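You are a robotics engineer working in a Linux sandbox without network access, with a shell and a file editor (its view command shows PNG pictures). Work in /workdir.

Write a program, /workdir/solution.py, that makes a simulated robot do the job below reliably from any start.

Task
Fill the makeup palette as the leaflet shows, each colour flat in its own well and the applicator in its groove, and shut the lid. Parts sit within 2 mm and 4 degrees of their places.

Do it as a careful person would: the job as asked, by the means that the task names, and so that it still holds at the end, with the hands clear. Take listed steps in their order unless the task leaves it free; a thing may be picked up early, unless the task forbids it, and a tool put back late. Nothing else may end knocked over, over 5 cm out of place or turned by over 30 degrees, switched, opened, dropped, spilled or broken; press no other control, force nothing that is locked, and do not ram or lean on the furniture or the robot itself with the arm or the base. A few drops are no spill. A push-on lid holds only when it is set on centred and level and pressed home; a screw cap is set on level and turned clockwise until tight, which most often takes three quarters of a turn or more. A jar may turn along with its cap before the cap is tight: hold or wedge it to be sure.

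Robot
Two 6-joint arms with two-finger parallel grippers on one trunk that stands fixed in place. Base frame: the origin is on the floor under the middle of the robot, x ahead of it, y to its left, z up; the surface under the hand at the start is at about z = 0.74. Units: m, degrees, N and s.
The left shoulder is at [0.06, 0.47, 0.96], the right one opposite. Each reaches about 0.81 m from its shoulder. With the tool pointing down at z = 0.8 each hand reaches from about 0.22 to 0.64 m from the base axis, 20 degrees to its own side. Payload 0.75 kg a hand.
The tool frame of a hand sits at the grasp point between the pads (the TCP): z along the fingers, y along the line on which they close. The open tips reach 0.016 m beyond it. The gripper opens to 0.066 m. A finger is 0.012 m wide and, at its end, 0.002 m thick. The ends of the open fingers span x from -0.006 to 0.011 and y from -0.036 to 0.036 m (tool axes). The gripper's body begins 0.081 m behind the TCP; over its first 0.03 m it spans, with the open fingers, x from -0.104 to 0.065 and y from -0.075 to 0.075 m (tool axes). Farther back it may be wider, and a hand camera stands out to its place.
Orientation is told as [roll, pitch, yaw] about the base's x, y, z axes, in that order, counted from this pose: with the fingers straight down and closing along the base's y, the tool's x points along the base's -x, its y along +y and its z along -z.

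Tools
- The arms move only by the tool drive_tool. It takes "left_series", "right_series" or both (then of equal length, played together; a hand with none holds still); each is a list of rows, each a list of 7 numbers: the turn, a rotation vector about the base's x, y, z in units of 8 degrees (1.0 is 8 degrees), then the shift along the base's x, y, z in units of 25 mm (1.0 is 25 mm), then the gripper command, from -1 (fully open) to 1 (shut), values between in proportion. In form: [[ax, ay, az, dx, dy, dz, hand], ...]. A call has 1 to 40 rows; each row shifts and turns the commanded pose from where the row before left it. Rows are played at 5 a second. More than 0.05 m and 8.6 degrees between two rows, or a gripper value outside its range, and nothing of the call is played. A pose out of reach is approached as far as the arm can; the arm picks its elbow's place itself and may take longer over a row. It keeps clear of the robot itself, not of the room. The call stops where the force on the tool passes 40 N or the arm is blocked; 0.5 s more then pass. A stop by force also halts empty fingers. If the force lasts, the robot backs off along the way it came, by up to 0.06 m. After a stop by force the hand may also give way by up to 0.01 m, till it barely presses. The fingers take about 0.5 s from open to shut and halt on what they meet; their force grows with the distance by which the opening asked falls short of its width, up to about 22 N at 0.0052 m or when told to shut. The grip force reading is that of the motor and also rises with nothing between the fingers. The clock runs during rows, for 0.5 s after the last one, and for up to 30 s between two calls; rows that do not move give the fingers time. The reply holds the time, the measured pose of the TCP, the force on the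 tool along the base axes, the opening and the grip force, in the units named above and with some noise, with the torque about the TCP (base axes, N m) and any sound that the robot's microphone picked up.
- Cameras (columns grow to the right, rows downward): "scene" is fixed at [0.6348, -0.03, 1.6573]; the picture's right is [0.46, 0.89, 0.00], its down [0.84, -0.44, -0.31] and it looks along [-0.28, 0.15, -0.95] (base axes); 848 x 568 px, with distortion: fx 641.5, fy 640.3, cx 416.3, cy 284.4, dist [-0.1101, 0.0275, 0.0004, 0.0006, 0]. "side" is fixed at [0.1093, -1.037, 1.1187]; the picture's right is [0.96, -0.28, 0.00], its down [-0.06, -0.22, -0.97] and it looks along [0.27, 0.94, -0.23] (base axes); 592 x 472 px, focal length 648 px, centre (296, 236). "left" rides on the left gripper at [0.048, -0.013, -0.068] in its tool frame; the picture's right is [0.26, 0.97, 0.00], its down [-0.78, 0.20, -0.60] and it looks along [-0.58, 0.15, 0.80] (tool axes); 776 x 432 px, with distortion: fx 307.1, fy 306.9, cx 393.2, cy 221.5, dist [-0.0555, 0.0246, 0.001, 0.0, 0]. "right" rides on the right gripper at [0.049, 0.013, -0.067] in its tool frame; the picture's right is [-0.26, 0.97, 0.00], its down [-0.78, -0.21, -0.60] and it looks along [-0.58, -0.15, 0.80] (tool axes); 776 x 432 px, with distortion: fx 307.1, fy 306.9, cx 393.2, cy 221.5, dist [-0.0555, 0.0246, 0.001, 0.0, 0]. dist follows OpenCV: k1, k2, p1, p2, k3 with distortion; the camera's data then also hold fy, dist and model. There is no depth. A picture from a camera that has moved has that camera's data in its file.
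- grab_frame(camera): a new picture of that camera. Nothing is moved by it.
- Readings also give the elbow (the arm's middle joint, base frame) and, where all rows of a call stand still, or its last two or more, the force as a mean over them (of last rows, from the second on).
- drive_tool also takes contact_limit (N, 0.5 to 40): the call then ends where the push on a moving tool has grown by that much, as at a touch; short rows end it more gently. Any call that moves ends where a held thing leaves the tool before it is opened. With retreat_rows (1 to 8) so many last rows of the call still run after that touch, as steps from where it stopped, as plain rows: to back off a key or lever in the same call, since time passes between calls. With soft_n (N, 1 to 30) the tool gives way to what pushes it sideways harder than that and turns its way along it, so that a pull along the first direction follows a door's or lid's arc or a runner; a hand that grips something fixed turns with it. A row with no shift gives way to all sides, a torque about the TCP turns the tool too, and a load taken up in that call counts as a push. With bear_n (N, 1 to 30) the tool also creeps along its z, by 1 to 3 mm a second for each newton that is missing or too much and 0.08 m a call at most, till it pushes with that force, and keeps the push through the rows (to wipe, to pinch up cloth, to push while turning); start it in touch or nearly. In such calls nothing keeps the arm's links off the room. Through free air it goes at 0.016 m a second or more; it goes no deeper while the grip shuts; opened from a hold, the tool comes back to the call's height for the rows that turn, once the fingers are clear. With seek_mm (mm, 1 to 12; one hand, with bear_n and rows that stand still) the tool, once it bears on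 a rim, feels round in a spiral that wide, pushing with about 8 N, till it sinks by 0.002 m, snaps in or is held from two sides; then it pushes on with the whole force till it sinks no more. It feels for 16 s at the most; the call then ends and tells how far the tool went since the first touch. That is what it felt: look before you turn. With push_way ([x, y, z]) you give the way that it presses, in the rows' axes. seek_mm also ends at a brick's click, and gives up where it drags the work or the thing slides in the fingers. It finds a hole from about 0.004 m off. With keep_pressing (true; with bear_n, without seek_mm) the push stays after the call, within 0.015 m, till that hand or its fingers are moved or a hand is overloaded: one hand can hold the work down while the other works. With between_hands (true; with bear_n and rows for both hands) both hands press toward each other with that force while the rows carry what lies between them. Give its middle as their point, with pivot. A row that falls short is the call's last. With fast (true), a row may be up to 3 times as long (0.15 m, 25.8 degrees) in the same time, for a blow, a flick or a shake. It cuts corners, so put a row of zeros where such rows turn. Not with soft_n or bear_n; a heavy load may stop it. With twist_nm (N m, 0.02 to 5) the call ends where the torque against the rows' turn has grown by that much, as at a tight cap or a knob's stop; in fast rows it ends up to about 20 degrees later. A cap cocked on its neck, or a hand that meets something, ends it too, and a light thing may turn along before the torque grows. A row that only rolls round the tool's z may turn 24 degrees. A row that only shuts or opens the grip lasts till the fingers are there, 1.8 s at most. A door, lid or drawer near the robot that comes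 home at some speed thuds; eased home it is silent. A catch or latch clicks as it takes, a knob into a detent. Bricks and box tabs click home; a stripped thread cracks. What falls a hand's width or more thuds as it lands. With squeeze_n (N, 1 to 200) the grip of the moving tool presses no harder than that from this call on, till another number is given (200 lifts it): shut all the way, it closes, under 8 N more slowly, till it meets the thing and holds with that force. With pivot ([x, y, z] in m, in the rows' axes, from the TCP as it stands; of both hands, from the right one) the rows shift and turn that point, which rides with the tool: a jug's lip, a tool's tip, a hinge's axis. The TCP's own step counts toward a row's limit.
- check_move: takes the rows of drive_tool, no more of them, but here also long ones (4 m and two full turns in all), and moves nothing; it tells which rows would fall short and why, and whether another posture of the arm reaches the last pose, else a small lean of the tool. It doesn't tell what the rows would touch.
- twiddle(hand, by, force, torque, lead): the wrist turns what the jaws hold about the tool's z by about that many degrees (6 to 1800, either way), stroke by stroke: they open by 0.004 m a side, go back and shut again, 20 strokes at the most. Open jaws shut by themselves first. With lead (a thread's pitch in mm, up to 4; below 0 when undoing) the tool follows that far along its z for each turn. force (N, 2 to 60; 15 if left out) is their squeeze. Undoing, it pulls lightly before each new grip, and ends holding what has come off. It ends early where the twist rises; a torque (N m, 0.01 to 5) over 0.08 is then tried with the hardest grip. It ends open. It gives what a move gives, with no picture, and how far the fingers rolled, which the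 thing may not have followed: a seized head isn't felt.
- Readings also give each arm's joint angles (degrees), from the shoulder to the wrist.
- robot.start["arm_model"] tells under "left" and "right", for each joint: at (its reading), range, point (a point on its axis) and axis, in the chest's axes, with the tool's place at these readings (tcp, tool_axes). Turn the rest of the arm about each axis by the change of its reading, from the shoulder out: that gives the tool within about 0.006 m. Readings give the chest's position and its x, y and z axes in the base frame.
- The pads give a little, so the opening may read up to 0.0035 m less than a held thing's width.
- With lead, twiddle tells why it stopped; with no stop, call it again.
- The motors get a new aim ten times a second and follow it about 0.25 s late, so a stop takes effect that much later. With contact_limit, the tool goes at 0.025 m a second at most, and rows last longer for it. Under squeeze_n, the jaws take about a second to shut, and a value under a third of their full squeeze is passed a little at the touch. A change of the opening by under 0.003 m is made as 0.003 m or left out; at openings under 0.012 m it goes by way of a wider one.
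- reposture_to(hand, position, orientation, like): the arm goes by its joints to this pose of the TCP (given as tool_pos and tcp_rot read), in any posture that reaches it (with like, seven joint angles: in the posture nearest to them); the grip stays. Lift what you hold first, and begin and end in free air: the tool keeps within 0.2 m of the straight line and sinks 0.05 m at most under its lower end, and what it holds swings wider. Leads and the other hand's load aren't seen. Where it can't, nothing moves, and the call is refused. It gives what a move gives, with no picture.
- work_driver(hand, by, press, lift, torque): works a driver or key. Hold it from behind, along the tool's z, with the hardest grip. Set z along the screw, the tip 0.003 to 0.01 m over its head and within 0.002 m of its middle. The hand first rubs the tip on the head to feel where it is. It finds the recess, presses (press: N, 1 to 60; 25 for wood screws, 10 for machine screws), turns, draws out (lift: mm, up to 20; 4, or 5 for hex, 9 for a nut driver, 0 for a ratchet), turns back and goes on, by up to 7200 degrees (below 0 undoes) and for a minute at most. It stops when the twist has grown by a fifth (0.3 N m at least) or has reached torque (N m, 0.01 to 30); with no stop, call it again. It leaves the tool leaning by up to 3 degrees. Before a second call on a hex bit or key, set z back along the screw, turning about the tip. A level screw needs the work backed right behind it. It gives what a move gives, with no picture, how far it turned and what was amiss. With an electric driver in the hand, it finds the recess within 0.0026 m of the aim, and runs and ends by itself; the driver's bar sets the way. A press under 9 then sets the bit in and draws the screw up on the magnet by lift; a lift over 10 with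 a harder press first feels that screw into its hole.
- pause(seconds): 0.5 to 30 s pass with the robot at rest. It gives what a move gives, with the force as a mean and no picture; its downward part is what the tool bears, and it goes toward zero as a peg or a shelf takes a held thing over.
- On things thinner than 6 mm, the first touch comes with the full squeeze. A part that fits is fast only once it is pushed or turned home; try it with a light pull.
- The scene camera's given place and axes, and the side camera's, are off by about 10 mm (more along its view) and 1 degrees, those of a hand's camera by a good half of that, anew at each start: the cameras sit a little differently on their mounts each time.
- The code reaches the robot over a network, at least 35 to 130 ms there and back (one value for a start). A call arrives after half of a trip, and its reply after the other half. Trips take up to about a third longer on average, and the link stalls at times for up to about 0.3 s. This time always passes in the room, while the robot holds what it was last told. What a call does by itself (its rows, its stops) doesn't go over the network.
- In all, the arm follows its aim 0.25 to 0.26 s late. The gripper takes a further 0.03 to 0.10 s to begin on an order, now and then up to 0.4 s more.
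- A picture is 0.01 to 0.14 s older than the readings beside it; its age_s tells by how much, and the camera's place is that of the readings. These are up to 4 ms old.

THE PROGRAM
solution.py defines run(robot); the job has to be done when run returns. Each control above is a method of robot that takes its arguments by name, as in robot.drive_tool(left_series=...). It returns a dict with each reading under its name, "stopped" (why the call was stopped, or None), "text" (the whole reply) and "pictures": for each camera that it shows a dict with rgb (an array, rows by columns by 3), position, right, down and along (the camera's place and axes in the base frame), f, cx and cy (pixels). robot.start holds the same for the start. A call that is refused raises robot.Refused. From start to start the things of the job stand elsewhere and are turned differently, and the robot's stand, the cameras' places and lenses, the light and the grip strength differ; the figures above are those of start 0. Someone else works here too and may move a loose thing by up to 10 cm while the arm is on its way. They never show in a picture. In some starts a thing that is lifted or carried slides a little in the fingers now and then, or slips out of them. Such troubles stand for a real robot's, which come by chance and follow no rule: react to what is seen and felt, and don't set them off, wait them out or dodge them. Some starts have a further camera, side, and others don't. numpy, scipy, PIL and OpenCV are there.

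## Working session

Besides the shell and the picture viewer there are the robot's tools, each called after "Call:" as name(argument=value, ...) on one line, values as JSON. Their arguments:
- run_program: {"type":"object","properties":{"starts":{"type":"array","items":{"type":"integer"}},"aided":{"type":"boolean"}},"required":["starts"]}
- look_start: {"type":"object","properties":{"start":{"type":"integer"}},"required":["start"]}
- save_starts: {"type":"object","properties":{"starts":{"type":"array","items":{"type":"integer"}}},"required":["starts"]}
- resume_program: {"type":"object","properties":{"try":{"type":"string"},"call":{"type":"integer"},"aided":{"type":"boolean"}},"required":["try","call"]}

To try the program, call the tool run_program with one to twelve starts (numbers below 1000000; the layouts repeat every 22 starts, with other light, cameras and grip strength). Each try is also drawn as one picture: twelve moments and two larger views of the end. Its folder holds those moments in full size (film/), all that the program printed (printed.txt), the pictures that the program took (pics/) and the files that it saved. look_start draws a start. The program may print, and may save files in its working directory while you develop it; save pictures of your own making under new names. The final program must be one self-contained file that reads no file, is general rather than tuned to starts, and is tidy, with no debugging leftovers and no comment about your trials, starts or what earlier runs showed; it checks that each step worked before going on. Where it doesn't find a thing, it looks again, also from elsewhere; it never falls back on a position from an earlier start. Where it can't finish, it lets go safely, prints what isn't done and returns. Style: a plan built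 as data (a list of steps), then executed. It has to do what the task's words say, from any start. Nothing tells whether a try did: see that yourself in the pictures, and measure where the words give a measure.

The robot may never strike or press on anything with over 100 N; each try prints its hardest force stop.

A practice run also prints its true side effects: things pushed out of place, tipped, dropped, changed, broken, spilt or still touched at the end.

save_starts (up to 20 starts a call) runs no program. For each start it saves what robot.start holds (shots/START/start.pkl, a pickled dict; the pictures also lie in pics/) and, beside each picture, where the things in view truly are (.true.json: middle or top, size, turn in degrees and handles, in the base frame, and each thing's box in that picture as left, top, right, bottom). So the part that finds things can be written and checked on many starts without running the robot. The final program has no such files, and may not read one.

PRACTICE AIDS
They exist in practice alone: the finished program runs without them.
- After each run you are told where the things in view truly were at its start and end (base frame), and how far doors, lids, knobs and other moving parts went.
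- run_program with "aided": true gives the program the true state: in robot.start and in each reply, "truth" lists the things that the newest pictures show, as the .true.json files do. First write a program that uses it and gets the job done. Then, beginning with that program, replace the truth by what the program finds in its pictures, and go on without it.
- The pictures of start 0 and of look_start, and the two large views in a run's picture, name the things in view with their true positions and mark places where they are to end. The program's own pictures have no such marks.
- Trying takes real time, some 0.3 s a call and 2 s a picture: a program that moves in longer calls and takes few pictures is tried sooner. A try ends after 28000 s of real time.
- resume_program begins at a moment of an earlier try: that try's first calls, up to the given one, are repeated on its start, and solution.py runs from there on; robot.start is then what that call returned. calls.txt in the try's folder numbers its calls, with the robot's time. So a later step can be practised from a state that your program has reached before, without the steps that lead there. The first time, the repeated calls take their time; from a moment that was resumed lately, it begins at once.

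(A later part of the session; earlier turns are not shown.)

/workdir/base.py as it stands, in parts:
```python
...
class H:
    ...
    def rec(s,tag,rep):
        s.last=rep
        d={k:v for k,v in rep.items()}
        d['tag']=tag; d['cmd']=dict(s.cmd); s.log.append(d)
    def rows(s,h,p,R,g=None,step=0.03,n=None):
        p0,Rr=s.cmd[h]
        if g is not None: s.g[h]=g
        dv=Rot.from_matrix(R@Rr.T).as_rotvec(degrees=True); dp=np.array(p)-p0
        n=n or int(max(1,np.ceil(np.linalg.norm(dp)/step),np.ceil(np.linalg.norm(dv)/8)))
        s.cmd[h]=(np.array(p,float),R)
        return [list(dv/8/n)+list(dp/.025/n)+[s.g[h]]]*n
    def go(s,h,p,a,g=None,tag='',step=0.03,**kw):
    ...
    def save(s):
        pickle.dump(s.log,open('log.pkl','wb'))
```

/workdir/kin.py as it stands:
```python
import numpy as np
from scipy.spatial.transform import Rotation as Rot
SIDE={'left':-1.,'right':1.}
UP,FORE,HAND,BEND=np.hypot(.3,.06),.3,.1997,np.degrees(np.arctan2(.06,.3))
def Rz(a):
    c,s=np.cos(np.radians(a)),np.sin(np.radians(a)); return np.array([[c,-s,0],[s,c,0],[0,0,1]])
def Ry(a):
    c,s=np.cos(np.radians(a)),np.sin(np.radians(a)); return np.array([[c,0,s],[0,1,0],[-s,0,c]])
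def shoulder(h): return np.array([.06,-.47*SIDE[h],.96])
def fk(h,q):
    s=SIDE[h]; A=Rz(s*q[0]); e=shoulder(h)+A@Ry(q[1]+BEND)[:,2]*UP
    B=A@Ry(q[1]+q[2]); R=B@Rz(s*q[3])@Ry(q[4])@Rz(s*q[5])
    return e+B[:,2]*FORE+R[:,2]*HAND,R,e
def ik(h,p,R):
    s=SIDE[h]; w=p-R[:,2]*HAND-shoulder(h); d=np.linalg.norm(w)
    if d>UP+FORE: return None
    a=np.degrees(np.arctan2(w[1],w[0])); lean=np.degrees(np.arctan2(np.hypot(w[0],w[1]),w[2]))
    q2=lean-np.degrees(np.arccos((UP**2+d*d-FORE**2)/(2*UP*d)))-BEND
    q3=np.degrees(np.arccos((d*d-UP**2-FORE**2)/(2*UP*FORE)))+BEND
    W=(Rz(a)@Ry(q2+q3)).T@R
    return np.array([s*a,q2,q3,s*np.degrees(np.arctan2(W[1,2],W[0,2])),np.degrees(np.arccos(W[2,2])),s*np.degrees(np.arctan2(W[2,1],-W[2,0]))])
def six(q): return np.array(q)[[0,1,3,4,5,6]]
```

```bash
cd /workdir/runs/005_start0; cat printed.txt | sed 's/  */ /g' | sed -E 's/got \[[^]]*\]//' | cut -c1-170 | head -118
```

```text
park right t 2.2 cmd [ 0.3 -0.3 1. ] err [-1.1 1.7 7.8] [ 0.2 -0.1 0. ] F [5.3, 6.2, 2.3] w 0.0659 0.2 None [] [35.6, -11.4, 0.0, 112.6, 0.1, 78.6, 35.5]
start left t 4.3 cmd [0.43 0.2 0.85] err [-0.3 3.1 3.9] [-0.7 0.1 0.5] F [2.8, -0.8, 4.4] w 0.0659 0.0 None [] [38.4, 18.7, 0.0, 109.0, -10.6, 33.4, 26.7]
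j0 5.3 cmd [2. 0. 0. 0. 0. 0.]  [ 1.61 -0.71 0.72 0.59 -0.45 -0.53] [2.4, -0.7, 1.3] [-0.06, -0.1, -0.05] None
j0 7.0 cmd [2. 0. 0. 0. 0. 0.]  [ 1.61 -0.61 0.72 0.59 -0.35 -0.53] [0.8, 1.3, 1.1] [-0.06, -0.08, 0.0] None
j0 7.8 cmd [2.1 0. 0. 0. 0. 0. ]  [ 1.71 -0.61 0.72 0.59 -0.35 -0.53] [-1.4, 2.8, 2.1] [-0.09, -0.08, -0.05] None
j0 8.6 cmd [2.2 0. 0. 0. 0. 0. ]  [ 1.81 -0.61 0.72 0.29 -0.45 -0.53] [1.0, 0.6, 2.6] [0.08, 0.15, 0.02] None
j0 9.4 cmd [2.3 0. 0. 0. 0. 0. ]  [ 2.01 -0.61 0.72 0.19 -0.45 -0.53] [-0.6, 1.9, 1.7] [-0.09, -0.05, -0.07] None
j0 10.1 cmd [2.4 0. 0. 0. 0. 0. ]  [ 2.11 -0.61 0.72 0.09 -0.45 -0.13] [-1.3, 2.7, 1.4] [-0.09, -0.05, -0.05] None
j0 10.9 cmd [2.1 0. 0. 0. 0. 0. ]  [ 2.11 -0.61 0.72 0.09 -0.45 -0.13] [0.4, -1.0, 1.8] [0.07, 0.01, 0.04] None
j0 11.6 cmd [1.8 0. 0. 0. 0. 0. ]  [ 1.91 -0.61 0.82 0.39 -0.65 -0.63] [3.5, -3.3, 2.2] [0.14, 0.06, 0.03] None
j0 12.4 cmd [1.5 0. 0. 0. 0. 0. ]  [ 1.61 -0.61 0.92 0.59 -0.75 -0.63] [2.9, -3.6, 1.8] [0.14, 0.07, 0.08] None
j0 13.1 cmd [1.2 0. 0. 0. 0. 0. ]  [ 1.31 -0.61 0.92 0.59 -0.05 -0.73] [-4.6, 2.7, 0.1] [-0.14, -0.07, 0.0] None
j0 13.9 cmd [0.9 0. 0. 0. 0. 0. ]  [ 0.91 -0.61 0.92 0.69 -0.45 -0.73] [0.3, -2.0, 1.1] [0.15, 0.08, 0.03] None
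j0 14.6 cmd [0.6 0. 0. 0. 0. 0. ]  [ 0.71 -0.61 0.92 0.49 -0.35 -0.63] [-2.0, 1.6, 1.4] [-0.12, -0.03, -0.05] None
j0 15.4 cmd [0.5 0. 0. 0. 0. 0. ]  [ 0.61 -0.61 0.92 0.49 -0.35 -0.63] [-2.4, 0.6, 1.5] [-0.02, -0.03, -0.03] None
j0 16.1 cmd [0.4 0. 0. 0. 0. 0. ]  [ 0.51 -0.61 0.92 0.49 -0.25 -0.63] [-2.5, 0.9, 0.3] [-0.09, -0.09, -0.03] None
j0 16.9 cmd [0.3 0. 0. 0. 0. 0. ]  [ 0.51 -0.61 0.92 0.49 -0.25 -0.63] [-2.9, 0.6, 2.1] [0.05, 0.05, 0.05] None
j0 17.7 cmd [0.2 0. 0. 0. 0. 0. ]  [ 0.51 -0.61 0.92 0.49 -0.25 -0.63] [-2.6, 0.6, 0.9] [0.09, 0.04, 0.04] None
j0 18.6 cmd [-1.8 0. 0. 0. 0. 0. ]  [-1.69 -0.61 0.92 0.39 -0.55 -0.73] [-3.2, 2.0, 3.1] [0.09, 0.17, 0.02] None
j0 20.4 cmd [-1.8 0. 0. 0. 0. 0. ]  [-1.69 -0.61 0.92 0.39 -0.55 -0.73] [-3.5, 2.0, 2.9] [0.08, 0.11, -0.04] None
j0 21.4 cmd [0.2 0. 0. 0. 0. 0. ]  [-0.49 -0.41 0.92 0.89 -0.65 -1.13] [-3.9, 4.4, 2.7] [-0.04, 0.03, 0.01] None
j1 22.5 cmd [0.2 2. 0. 0. 0. 0. ]  [-0.39 1.49 0.92 0.69 -0.85 -0.93] [-3.0, 3.1, 2.9] [-0.1, -0.03, 0.01] None
j1 24.2 cmd [0.2 2. 0. 0. 0. 0. ]  [-0.29 1.69 0.82 0.59 -0.55 -0.73] [-4.8, 5.3, 2.0] [-0.1, -0.1, -0.05] None
j1 25.0 cmd [0.2 2.1 0. 0. 0. 0. ]  [-0.29 1.69 0.82 0.59 -0.55 -0.73] [-2.7, 3.5, 3.8] [0.05, 0.07, -0.03] None
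j1 25.7 cmd [0.2 2.2 0. 0. 0. 0. ]  [-0.29 1.69 0.82 0.49 -0.65 -0.63] [0.2, 1.8, 3.4] [0.14, 0.13, -0.02] None
j1 26.7 cmd [0.2 2.3 0. 0. 0. 0. ]  [-0.19 1.69 0.82 0.39 -0.55 -0.53] [-3.0, 2.5, 1.7] [-0.09, -0.06, 0.02] None
j1 27.4 cmd [0.2 2.4 0. 0. 0. 0. ]  [-0.19 1.79 0.82 0.39 -0.35 -0.53] [-3.4, 2.8, 2.5] [-0.1, -0.12, 0.07] None
j1 28.3 cmd [0.2 2.1 0. 0. 0. 0. ]  [-0.19 1.79 0.82 0.59 -0.35 -0.73] [1.0, -0.2, 0.7] [0.12, 0.12, 0.11] None
j1 29.0 cmd [0.2 1.8 0. 0. 0. 0. ]  [-0.19 1.79 0.82 0.89 -0.45 -1.03] [-1.3, 1.0, -1.2] [-0.06, -0.12, 0.03] None
j1 29.8 cmd [0.2 1.5 0. 0. 0. 0. ]  [-0.09 1.79 0.82 0.19 -0.35 -0.33] [5.2, -2.8, -2.4] [0.1, 0.14, -0.01] None
j1 30.5 cmd [0.2 1.2 0. 0. 0. 0. ]  [-0.09 1.79 0.82 0.09 -0.25 -0.33] [0.8, 0.5, -4.2] [-0.1, -0.06, -0.1] None
j1 31.3 cmd [0.2 0.9 0. 0. 0. 0. ]  [ 0.01 1.59 0.82 0.79 -0.45 -0.53] [5.3, -3.2, -4.9] [0.1, 0.07, 0.08] None
j1 32.1 cmd [0.2 0.6 0. 0. 0. 0. ]  [ 0.01 1.29 0.82 0.89 -0.25 -0.53] [3.8, -3.2, -5.8] [-0.02, -0.1, 0.03] None
j1 32.8 cmd [0.2 0.5 0. 0. 0. 0. ]  [ 0.01 1.19 0.82 0.29 -0.25 -0.53] [4.9, -3.6, -4.1] [0.1, 0.14, 0.02] None
j1 33.6 cmd [0.2 0.4 0. 0. 0. 0. ]  [ 0.01 1.19 0.82 0.29 -0.25 -0.53] [4.7, -2.5, -5.1] [0.07, 0.15, 0.02] None
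j1 34.3 cmd [0.2 0.3 0. 0. 0. 0. ]  [ 0.01 0.89 0.82 0.29 -0.25 -0.53] [3.4, -1.4, -6.3] [-0.12, -0.08, -0.05] None
j1 35.1 cmd [0.2 0.2 0. 0. 0. 0. ]  [ 0.01 0.79 0.82 0.09 -0.45 -0.23] [7.4, -5.1, -3.2] [0.08, 0.14, 0.02] None
j1 36.0 cmd [ 0.2 -1.8 0. 0. 0. 0. ]  [ 0.01 -1.31 0.82 0.99 -0.25 -1.33] [6.2, -4.2, -3.9] [0.11, 0.15, -0.01] None
j1 37.8 cmd [ 0.2 -1.8 0. 0. 0. 0. ]  [ 0.01 -1.31 0.82 0.89 -0.35 -1.23] [5.4, -5.2, -3.5] [0.09, 0.14, -0.05] None
j1 38.7 cmd [0.2 0.2 0. 0. 0. 0. ]  [ 0.01 -0.91 0.82 0.59 -0.45 -1.03] [-1.8, 0.5, 3.0] [-0.1, -0.15, 0.01] None
j2 39.7 cmd [0.2 0.2 2. 0. 0. 0. ]  [ 0.01 -0.71 2.52 0.99 -0.35 -1.43] [1.8, -2.2, 2.3] [0.08, 0.12, 0.06] None
j2 41.4 cmd [0.2 0.2 2. 0. 0. 0. ]  [ 0.01 -0.71 2.72 0.99 -0.35 -1.43] [3.0, -3.1, 1.9] [0.09, 0.07, 0.02] None
j2 42.2 cmd [0.2 0.2 2.1 0. 0. 0. ]  [ 0.01 -0.71 2.72 0.89 -0.05 -1.13] [-0.1, 0.2, 1.1] [-0.13, -0.07, -0.04] None
j2 43.0 cmd [0.2 0.2 2.2 0. 0. 0. ]  [ 0.01 -0.61 2.72 0.79 -0.05 -0.93] [-0.7, 0.5, 3.3] [0.01, 0.14, -0.03] None
j2 43.7 cmd [0.2 0.2 2.3 0. 0. 0. ]  [ 0.01 -0.51 2.72 0.69 -0.25 -0.93] [-0.5, 0.2, 4.2] [0.09, 0.16, -0.03] None
j2 44.5 cmd [0.2 0.2 2.4 0. 0. 0. ]  [ 0.01 -0.41 2.72 0.69 -0.25 -0.93] [0.5, 0.8, 2.1] [-0.03, 0.04, -0.02] None
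j2 45.2 cmd [0.2 0.2 2.1 0. 0. 0. ]  [ 0.01 -0.41 2.72 0.49 -0.15 -0.93] [-3.0, 1.3, 2.4] [0.05, 0.09, -0.01] None
j2 46.0 cmd [0.2 0.2 1.8 0. 0. 0. ]  [ 0.01 -0.31 2.72 0.49 -0.35 -0.93] [-1.4, 1.1, 2.3] [0.16, 0.03, 0.0] None
j2 46.7 cmd [0.2 0.2 1.5 0. 0. 0. ]  [ 0.01 -0.31 2.72 0.79 -0.25 -1.03] [-7.2, 5.6, -0.9] [-0.11, -0.09, 0.02] None
j2 47.5 cmd [0.2 0.2 1.2 0. 0. 0. ]  [ 0.01 -0.31 2.52 0.69 -0.55 -0.93] [-5.1, 3.8, 0.9] [0.1, 0.08, 0.01] None
j2 48.2 cmd [0.2 0.2 0.9 0. 0. 0. ]  [ 0.01 -0.31 1.92 0.89 -0.15 -1.03] [-7.4, 5.9, 0.4] [-0.05, -0.1, -0.02] None
j2 49.0 cmd [0.2 0.2 0.6 0. 0. 0. ]  [ 0.01 -0.31 1.52 0.99 0.15 -1.03] [-7.8, 6.2, 0.3] [-0.05, -0.14, 0.04] None
j2 49.7 cmd [0.2 0.2 0.5 0. 0. 0. ]  [ 0.01 -0.31 1.32 0.19 -0.25 -0.23] [-1.1, 2.9, 1.9] [0.08, 0.13, 0.0] None
j2 50.5 cmd [0.2 0.2 0.4 0. 0. 0. ]  [ 0.01 -0.31 1.32 0.09 -0.25 -0.23] [-0.4, 0.5, 0.0] [0.0, -0.03, -0.03] None
j2 51.2 cmd [0.2 0.2 0.3 0. 0. 0. ]  [ 0.01 -0.31 1.32 0.09 -0.25 -0.23] [-3.8, 3.3, 0.7] [-0.06, -0.09, -0.06] None
j2 52.0 cmd [0.2 0.2 0.2 0. 0. 0. ]  [ 0.01 -0.31 1.32 0.09 -0.15 -0.23] [-6.6, 5.6, 0.5] [-0.09, -0.06, -0.07] None
j2 52.9 cmd [ 0.2 0.2 -1.8 0. 0. 0. ]  [ 0.01 -0.31 -0.68 0.29 -0.15 -0.43] [-5.4, 6.5, 0.4] [0.01, -0.01, -0.03] None
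j2 54.7 cmd [ 0.2 0.2 -1.8 0. 0. 0. ]  [ 0.01 -0.31 -0.78 0.29 -0.15 -0.43] [-4.1, 6.3, 0.9] [-0.01, -0.02, -0.03] None
j2 55.6 cmd [0.2 0.2 0.2 0. 0. 0. ]  [ 0.01 -0.31 0.62 0.29 -0.45 -0.33] [2.7, -1.6, 3.0] [0.12, 0.06, -0.04] None
j3 56.5 cmd [0.2 0.2 0.2 2. 0. 0. ]  [ 0.11 -0.31 0.72 1.99 -0.45 -0.23] [2.2, -1.0, 1.8] [0.02, -0.12, -0.09] None
j3 58.3 cmd [0.2 0.2 0.2 2. 0. 0. ]  [ 0.11 -0.21 0.82 2.39 -0.15 -0.33] [0.2, 1.0, 2.2] [0.01, -0.01, 0.08] None
j3 59.0 cmd [0.2 0.2 0.2 2.1 0. 0. ]  [ 0.11 -0.21 0.82 2.39 -0.15 -0.33] [-1.2, 0.0, 1.3] [0.01, 0.02, 0.07] None
j3 59.8 cmd [0.2 0.2 0.2 2.2 0. 0. ]  [ 0.11 -0.21 0.82 2.39 -0.25 -0.33] [0.8, -1.1, 3.4] [0.1, 0.14, 0.06] None
j3 60.5 cmd [0.2 0.2 0.2 2.3 0. 0. ]  [ 0.11 -0.21 0.82 2.69 -0.55 -0.33] [1.7, -1.3, 3.7] [0.16, 0.06, 0.0] None
j3 61.3 cmd [0.2 0.2 0.2 2.4 0. 0. ]  [ 0.11 -0.21 0.82 2.69 -0.55 -0.33] [1.4, -2.3, 1.5] [0.04, -0.05, -0.02] None
j3 62.0 cmd [0.2 0.2 0.2 2.1 0. 0. ]  [ 0.11 -0.21 0.82 2.79 -0.55 -0.43] [0.3, -0.9, 1.7] [-0.01, -0.05, 0.05] None
j3 62.8 cmd [0.2 0.2 0.2 1.8 0. 0. ]  [ 0.11 -0.21 0.82 2.79 -0.65 -0.63] [1.9, -2.8, 2.3] [0.07, 0.14, 0.15] None
j3 63.5 cmd [0.2 0.2 0.2 1.5 0. 0. ]  [ 0.11 -0.21 0.92 2.09 -0.65 -0.73] [-1.5, 0.6, 2.5] [-0.09, 0.0, 0.0] None
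j3 64.3 cmd [0.2 0.2 0.2 1.2 0. 0. ]  [ 0.11 -0.21 0.92 1.99 -0.65 -0.73] [-0.8, 2.0, 2.4] [-0.11, -0.04, -0.02] None
j3 65.0 cmd [0.2 0.2 0.2 0.9 0. 0. ]  [ 0.11 -0.21 0.92 1.89 -0.65 -0.73] [-0.9, 0.7, 2.6] [0.0, 0.1, 0.08] None
j3 65.8 cmd [0.2 0.2 0.2 0.6 0. 0. ]  [ 0.11 -0.21 0.92 1.29 -0.55 -1.03] [-3.9, 3.5, 2.6] [-0.11, -0.06, -0.05] None
j3 66.5 cmd [0.2 0.2 0.2 0.5 0. 0. ]  [ 0.11 -0.21 0.92 1.19 -0.55 -1.03] [-2.4, 1.5, 1.5] [-0.08, -0.07, -0.07] None
j3 67.3 cmd [0.2 0.2 0.2 0.4 0. 0. ]  [ 0.11 -0.21 0.92 1.19 -0.55 -1.03] [-1.9, 1.2, 0.7] [-0.13, -0.09, -0.04] None
j3 68.0 cmd [0.2 0.2 0.2 0.3 0. 0. ]  [ 0.11 -0.11 0.92 1.19 -0.55 -1.03] [-1.2, 1.2, 1.0] [-0.06, -0.11, -0.07] None
j3 68.8 cmd [0.2 0.2 0.2 0.2 0. 0. ]  [ 0.11 -0.11 0.92 1.19 -0.55 -1.03] [-0.8, 2.1, 1.3] [-0.05, -0.03, -0.08] None
j3 69.6 cmd [ 0.2 0.2 0.2 -1.8 0. 0. ]  [ 0.11 -0.11 0.92 -1.01 -0.35 -0.83] [-1.4, 0.6, 1.5] [0.07, 0.14, 0.07] None
j3 71.3 cmd [ 0.2 0.2 0.2 -1.8 0. 0. ]  [ 0.11 -0.11 0.92 -1.01 -0.45 -0.83] [-0.8, 0.9, 2.5] [0.09, 0.13, 0.07] None
j3 72.2 cmd [0.2 0.2 0.2 0.2 0. 0. ]  [ 0.11 -0.11 0.92 0.49 -0.45 -0.83] [-1.2, 0.9, 0.5] [0.05, -0.02, -0.12] None
j4 72.9 cmd [0.2 0.2 0.2 0.2 2. 0. ]  [ 0.11 -0.11 0.92 0.89 1.05 -0.83] [1.8, -1.8, 0.1] [-0.07, -0.08, 0.01] None
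j4 74.7 cmd [0.2 0.2 0.2 0.2 2. 0. ]  [ 0.11 -0.11 0.92 0.89 1.35 -0.83] [-0.8, -0.3, -0.4] [-0.14, -0.09, 0.03] None
j4 75.4 cmd [0.2 0.2 0.2 0.2 2.1 0. ]  [ 0.11 -0.11 0.92 0.89 1.35 -0.83] [2.6, -2.8, 1.6] [0.09, 0.08, 0.07] None
j4 76.2 cmd [0.2 0.2 0.2 0.2 2.2 0. ]  [ 0.11 -0.11 0.92 0.89 1.85 -0.93] [-2.5, 1.3, 0.5] [-0.07, -0.12, 0.03] None
j4 77.0 cmd [0.2 0.2 0.2 0.2 2.3 0. ]  [ 0.01 -0.11 0.92 0.89 1.95 -0.93] [-3.6, 1.0, 0.6] [-0.11, -0.1, 0.04] None
j4 77.7 cmd [0.2 0.2 0.2 0.2 2.4 0. ]  [ 0.01 -0.11 0.92 0.99 1.95 -1.13] [-3.2, 0.9, -0.4] [-0.06, -0.13, 0.02] None
j4 78.5 cmd [0.2 0.2 0.2 0.2 2.1 0. ]  [ 0.01 -0.11 0.92 0.99 2.05 -1.13] [-4.7, 4.0, 0.8] [-0.1, -0.11, 0.04] None
j4 79.4 cmd [0.2 0.2 0.2 0.2 1.8 0. ]  [ 0.01 -0.11 0.92 1.29 1.75 -1.43] [-4.9, 2.4, 1.9] [0.11, 0.02, 0.03] None
j4 80.2 cmd [0.2 0.2 0.2 0.2 1.5 0. ]  [ 0.01 -0.11 0.82 1.29 0.95 -1.43] [-0.5, 0.1, 2.0] [0.13, 0.06, 0.05] None
j4 80.9 cmd [0.2 0.2 0.2 0.2 1.2 0. ]  [ 0.01 -0.11 0.82 0.69 1.15 -0.93] [-2.7, 2.7, 2.5] [0.09, 0.14, 0.02] None
j4 81.7 cmd [0.2 0.2 0.2 0.2 0.9 0. ]  [ 0.01 -0.11 0.82 0.89 1.05 -0.93] [-4.8, 2.7, 0.4] [0.06, -0.02, 0.04] None
j4 82.4 cmd [0.2 0.2 0.2 0.2 0.6 0. ]  [ 0.01 -0.11 0.82 0.89 0.55 -0.93] [-5.1, 4.6, 1.7] [0.13, 0.13, -0.03] None
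j4 83.2 cmd [0.2 0.2 0.2 0.2 0.5 0. ]  [ 0.01 -0.11 0.82 0.89 0.55 -0.93] [-1.8, 1.7, 1.5] [0.16, 0.09, -0.03] None
j4 83.9 cmd [0.2 0.2 0.2 0.2 0.4 0. ]  [ 0.01 -0.11 0.82 0.89 0.55 -0.93] [-2.1, 1.6, 0.8] [0.1, 0.08, 0.02] None
j4 84.7 cmd [0.2 0.2 0.2 0.2 0.3 0. ]  [ 0.01 -0.11 0.82 0.89 0.55 -0.93] [-1.1, 0.8, 1.2] [0.12, 0.11, -0.01] None
j4 85.4 cmd [0.2 0.2 0.2 0.2 0.2 0. ]  [ 0.01 -0.11 0.82 0.89 0.55 -0.93] [-2.6, 1.4, 0.8] [0.07, 0.06, 0.0] None
j4 86.2 cmd [ 0.2 0.2 0.2 0.2 -1.8 0. ]  [ 0.01 -0.11 0.82 1.39 -2.05 -1.53] [3.0, -3.5, 0.5] [0.13, 0.1, 0.12] None
j4 88.0 cmd [ 0.2 0.2 0.2 0.2 -1.8 0. ]  [ 0.01 -0.11 0.82 1.39 -2.15 -1.53] [2.8, -4.0, -0.3] [0.16, 0.1, 0.09] None
j4 88.7 cmd [0.2 0.2 0.2 0.2 0.2 0. ]  [ 0.01 -0.11 0.82 1.09 -0.25 -1.23] [1.1, -1.2, -1.4] [-0.07, -0.1, -0.05] None
j5 89.7 cmd [0.2 0.2 0.2 0.2 0.2 2. ]  [ 0.01 -0.11 0.82 0.79 -0.45 0.97] [2.7, -1.7, -0.3] [-0.07, -0.06, -0.04] None
j5 91.4 cmd [0.2 0.2 0.2 0.2 0.2 2. ]  [ 0.01 -0.11 0.82 0.59 -0.25 1.27] [-0.1, 0.3, 0.5] [-0.12, -0.05, -0.05] None
j5 92.2 cmd [0.2 0.2 0.2 0.2 0.2 2.1]  [ 0.01 -0.11 0.82 0.59 -0.25 1.27] [0.3, 0.8, -0.1] [-0.11, -0.04, -0.08] None
j5 92.9 cmd [0.2 0.2 0.2 0.2 0.2 2.2]  [ 0.01 -0.11 0.82 0.49 -0.25 1.27] [0.0, 0.5, 0.5] [-0.12, -0.08, -0.07] None
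j5 93.7 cmd [0.2 0.2 0.2 0.2 0.2 2.3]  [ 0.01 -0.11 0.82 0.69 -0.15 1.37] [-0.7, 0.5, -0.3] [-0.01, -0.17, -0.19] None
j5 94.4 cmd [0.2 0.2 0.2 0.2 0.2 2.4]  [ 0.01 -0.11 0.82 0.79 -0.15 1.27] [-1.8, 2.7, 1.9] [-0.01, -0.16, -0.08] None
j5 95.2 cmd [0.2 0.2 0.2 0.2 0.2 2.1]  [ 0.01 -0.11 0.82 0.79 -0.15 1.37] [-2.6, 2.1, 0.7] [-0.02, -0.12, -0.08] None
j5 95.9 cmd [0.2 0.2 0.2 0.2 0.2 1.8]  [ 0.01 -0.11 0.82 0.79 0.05 1.07] [-4.6, 2.0, -0.1] [-0.09, -0.06, 0.05] None
j5 96.7 cmd [0.2 0.2 0.2 0.2 0.2 1.5]  [ 0.01 -0.01 0.82 0.79 0.05 1.07] [-3.7, 3.1, 0.5] [-0.08, -0.09, 0.06] None
j5 97.4 cmd [0.2 0.2 0.2 0.2 0.2 1.2]  [ 0.01 -0.01 0.82 0.59 -0.25 1.07] [1.0, -1.6, 0.2] [0.07, 0.18, 0.11] None
j5 98.2 cmd [0.2 0.2 0.2 0.2 0.2 0.9]  [ 0.01 -0.01 0.82 0.59 -0.15 0.87] [-0.6, 0.9, 0.0] [-0.14, -0.08, 0.05] None
j5 98.9 cmd [0.2 0.2 0.2 0.2 0.2 0.6]  [ 0.01 -0.01 0.82 0.79 -0.15 -0.13] [-1.4, -0.1, -0.4] [-0.07, -0.15, 0.02] None
j5 99.7 cmd [0.2 0.2 0.2 0.2 0.2 0.5]  [ 0.01 -0.01 0.82 0.79 -0.05 -0.13] [-3.5, 2.0, 0.9] [-0.07, -0.12, 0.01] None
j5 100.4 cmd [0.2 0.2 0.2 0.2 0.2 0.4]  [ 0.01 -0.01 0.82 0.79 -0.05 -0.13] [-3.7, 1.5, 0.6] [-0.06, -0.13, 0.0] None
j5 101.2 cmd [0.2 0.2 0.2 0.2 0.2 0.3]  [ 0.01 -0.01 0.82 0.79 -0.05 -0.13] [-3.1, 2.2, 1.5] [-0.09, -0.1, 0.04] None
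j5 102.0 cmd [0.2 0.2 0.2 0.2 0.2 0.2]  [ 0.01 -0.01 0.82 0.79 0.05 -0.13] [-3.0, 1.9, -0.8] [-0.04, -0.13, 0.06] None
j5 102.7 cmd [ 0.2 0.2 0.2 0.2 0.2 -1.8]  [ 0.01 -0.01 0.82 0.99 -0.05 -2.53] [0.0, -0.2, 0.1] [-0.08, -0.1, 0.02] None
j5 104.5 cmd [ 0.2 0.2 0.2 0.2 0.2 -1.8]  [ 0.01 -0.01 0.82 1.09 0.05 -2.63] [-1.1, 0.6, -1.2] [-0.07, -0.05, 0.07] None
j5 105.2 cmd [0.2 0.2 0.2 0.2 0.2 0.2]  [ 0.01 -0.01 0.82 1.29 -0.15 -1.73] [1.4, -1.9, 0.4] [0.22, 0.06, -0.12] None
```

```bash
cd /workdir; cat >> kin.py <<'EOF'
def jac(h,q):
    p,R,_=fk(h,q); J=np.zeros((6,6))
    for j in range(6):
        d=np.zeros(6); d[j]=1e-3; p2,R2,_=fk(h,q+d)
        J[:3,j]=(p2-p)/np.radians(1e-3); J[3:,j]=Rot.from_matrix(R2@R.T).as_rotvec()/np.radians(1e-3)
    return J
EOF
cat > e3.py <<'EOF'
def run(robot):
    h=H(robot)
    try:
        h.go('right',[0.3,-0.3,1.0],[0,0,0],tag='park')
        a='left'
        h.go(a,[0.43,0.2,0.85],[0,-20,-20],tag='start')
        def show(tag,rep):
            h.rec(tag,rep); qc=ik(a,*h.cmd[a]); q=six(rep[a+'_joint angles'])
            tau=jac(a,q).T@np.r_[rep[a+'_ft_force'],rep[a+'_moment']]
            print(tag,rep['time_s'],((np.array(rep[a+'_tool_pos'])-h.cmd[a][0])*1e3).round(1),(q-qc).round(1),tau.round(2))
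        for i in range(10): show('pause',robot.pause(seconds=0.5))
        for i in range(3): show('pause5',robot.pause(seconds=5))
        for i in range(10): show('zero',robot.drive_tool(left_series=[[0]*6+[-1]]))
        for i in range(4): show('other',robot.drive_tool(right_series=[[0]*6+[-1]]))
        for k in range(3):
            p,R=h.cmd[a]
            show('up',robot.drive_tool(left_series=h.rows(a,p+[0,0,0.03],R,n=3)))
            for i in range(3): show('pause',robot.pause(seconds=0.5))
            show('down',robot.drive_tool(left_series=h.rows(a,p,R,n=10)))
            for i in range(3): show('pause',robot.pause(seconds=0.5))
        for i in range(20):
            p,R=h.cmd[a]
            show('step',robot.drive_tool(left_series=h.rows(a,p+[0,0,-0.001],R,n=1)))
        for i in range(5):
            p,R=h.cmd[a]
            show('stepcl',robot.drive_tool(left_series=h.rows(a,p+[0,0,-0.002],R,n=2),contact_limit=10))
        p,R=h.cmd[a]
        for k in range(3):
            rep=robot.reposture_to(hand=a,position=list(p),orientation=[0,-20,-20]); show('repo',rep)
            print(rep['text'][-300:])
            for i in range(3): show('pause',robot.pause(seconds=0.5))
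            show('zero',robot.drive_tool(left_series=[[0]*6+[-1]]))
        print(robot.check_move(left_series=[[0,0,0,20,0,0,-1]]))
    finally:
        h.save()
EOF
cat base.py kin.py e3.py > solution.py
```

```text
(no output)
```

Call:
run_program(starts=[0], aided=true)

```text
start 0: the program ran to its end; ended at 106 s after 94 calls; force stops 0; side effects: none; picture: runs/006_start0/film.png
truly, at the start (base frame, m): makeup palette middle [0.458, -0.007, 0.748], turned -91.0 degrees; white eyeshadow pan middle [0.465, 0.16, 0.76], turned -90.0 degrees; yellow eyeshadow pan middle [0.41, 0.16, 0.76], turned -90.0 degrees; orange eyeshadow pan middle [0.52, 0.215, 0.76], turned -90.0 degrees; red eyeshadow pan middle [0.41, 0.27, 0.76], turned -90.0 degrees; purple eyeshadow pan middle [0.52, 0.16, 0.76], turned -90.0 degrees; blue eyeshadow pan middle [0.465, 0.27, 0.76], turned -90.0 degrees; green eyeshadow pan middle [0.41, 0.215, 0.76], turned -90.0 degrees; brown eyeshadow pan middle [0.52, 0.27, 0.76], turned -90.0 degrees; black eyeshadow pan middle [0.465, 0.215, 0.76], turned -90.0 degrees; highlighter pan middle [0.465, -0.17, 0.76], turned -87.0 degrees; blusher pan middle [0.41, -0.17, 0.76], turned -87.0 degrees; bronzer pan middle [0.52, -0.17, 0.76], turned -87.0 degrees; applicator middle [0.465, -0.235, 0.76], turned 0.0 degrees; palette lid middle [0.563, -0.008, 0.82], turned to 112.8 degrees (shut 0.0, open 115.0); blusher board middle [0.465, -0.195, 0.748], turned -90.0 degrees
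truly, at the end (base frame, m): makeup palette middle [0.458, -0.007, 0.748], turned -91.0 degrees; white eyeshadow pan middle [0.465, 0.16, 0.76], turned -90.0 degrees; yellow eyeshadow pan middle [0.41, 0.16, 0.76], turned -90.0 degrees; orange eyeshadow pan middle [0.52, 0.215, 0.76], turned -90.0 degrees; red eyeshadow pan middle [0.41, 0.27, 0.76], turned -90.0 degrees; purple eyeshadow pan middle [0.52, 0.16, 0.76], turned -90.0 degrees; blue eyeshadow pan middle [0.465, 0.27, 0.76], turned -90.0 degrees; green eyeshadow pan middle [0.41, 0.215, 0.76], turned -90.0 degrees; brown eyeshadow pan middle [0.52, 0.27, 0.76], turned -90.0 degrees; black eyeshadow pan middle [0.465, 0.215, 0.76], turned -90.0 degrees; highlighter pan middle [0.465, -0.17, 0.76], turned -87.0 degrees; blusher pan middle [0.41, -0.17, 0.76], turned -87.0 degrees; bronzer pan middle [0.52, -0.17, 0.76], turned -87.0 degrees; applicator middle [0.465, -0.235, 0.76], turned 0.0 degrees; eyeshadow board middle [0.465, 0.215, 0.748], turned -90.0 degrees; palette lid middle [0.563, -0.008, 0.82], turned to 112.8 degrees (shut 0.0, open 115.0)
truly, parts that move: palette lid turns from 0 (shut) to 115 (open) degrees: 112.8 at the start, 112.8 to 112.8 on the way, 112.8 at the end
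 no clear posture reaches the last pose from here)', 'truth': [{'name': 'makeup palette', 'centre': [0.458, -0.007, 0.748], 'size': [0.19, 0.146, 0.017], 'yaw': -91.0, 'tilt': 0, 'foot_top_z': [0.74, 0.756]}, {'name': 'white eyeshadow pan', 'centre': [0.465, 0.16, 0.76], 'size': [0.026, 0.026, 0.008], 'yaw': -90.0, 'tilt': 0, 'foot_top_z': [0.756, 0.764]}, {'name': 'yellow eyeshadow pan', 'centre': [0.41, 0.16, 0.76], 'size': [0.026, 0.026, 0.008], 'yaw': -90.0, 'tilt': 0, 'foot_top_z': [0.756, 0.764]}, {'name': 'orange eyeshadow pan', 'centre': [0.52, 0.215, 0.76], 'size': [0.026, 0.026, 0.008], 'yaw': -90.0, 'tilt': 0, 'foot_top_z': [0.756, 0.764]}, {'name': 'red eyeshadow pan', 'centre': [0.41, 0.27, 0.76], 'size': [0.026, 0.026, 0.008], 'yaw': -90.0, 'tilt': 0, 'foot_top_z': [0.756, 0.764]}, {'name': 'purple eyeshadow pan', 'centre': [0.52, 0.16, 0.76], 'size': [0.026, 0.026, 0.008], 'yaw': -90.0, 'tilt': 0, 'foot_top_z': [0.756, 0.764]}, {'name': 'blue eyeshadow pan', 'centre': [0.465, 0.27, 0.76], 'size': [0.026, 0.026, 0.008], 'yaw': -90.0, 'tilt': 0, 'foot_top_z': [0.756, 0.764]}, {'name': 'green eyeshadow pan', 'centre': [0.41, 0.215, 0.76], 'size': [0.026, 0.026, 0.008], 'yaw': -90.0, 'tilt': 0, 'foot_top_z': [0.756, 0.764]}, {'name': 'brown eyeshadow pan', 'centre': [0.52, 0.27, 0.76], 'size': [0.026, 0.026, 0.008], 'yaw': -90.0, 'tilt': 0, 'foot_top_z': [0.756, 0.764]}, {'name': 'black eyeshadow pan', 'centre': [0.465, 0.215, 0.76], 'size': [0.026, 0.026, 0.008], 'yaw': -90.0, 'tilt': 0, 'foot_top_z': [0.756, 0.764]}, {'name': 'highlighter pan', 'centre': [0.465, -0.17, 0.76], 'size': [0.044, 0.026, 0.008], 'yaw': -87.0, 'tilt': 0, 'foot_top_z': [0.756, 0.764]}, {'name': 'blusher pan', 'centre': [0.41, -0.17, 0.76], 'size': [0.044, 0.026, 0.008], 'yaw': -87.0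, 'tilt': 0, 'foot_top_z': [0.756, 0.764]}, {'name': 'bronzer pan', 'centre': [0.52, -0.17, 0.76], 'size': [0.044, 0.026, 0.008], 'yaw': -87.0, 'tilt': 0, 'foot_top_z': [0.756, 0.764]}, {'name': 'applicator', 'centre': [0.465, -0.235, 0.76], 'size': [0.1, 0.008, 0.008], 'yaw': 0.0, 'tilt': 0, 'foot_top_z': [0.756, 0.763]}, {'name': 'eyeshadow board', 'centre': [0.465, 0.215, 0.748], 'size': [0.17, 0.17, 0.016], 'yaw': -90.0, 'tilt': 0, 'foot_top_z': [0.74, 0.756]}, {'name': 'palette lid', 'centre': [0.563, -0.008, 0.82], 'handles': [[0.59, -0.008, 0.887]], 'moves': 'turns', 'axis': [0.01, 1.0, 0.0], 'pivot': [0.528, -0.008, 0.754], 'now': 112.8, 'shut_open': [0.0, 115.0]}], 'pictures': {}}
```

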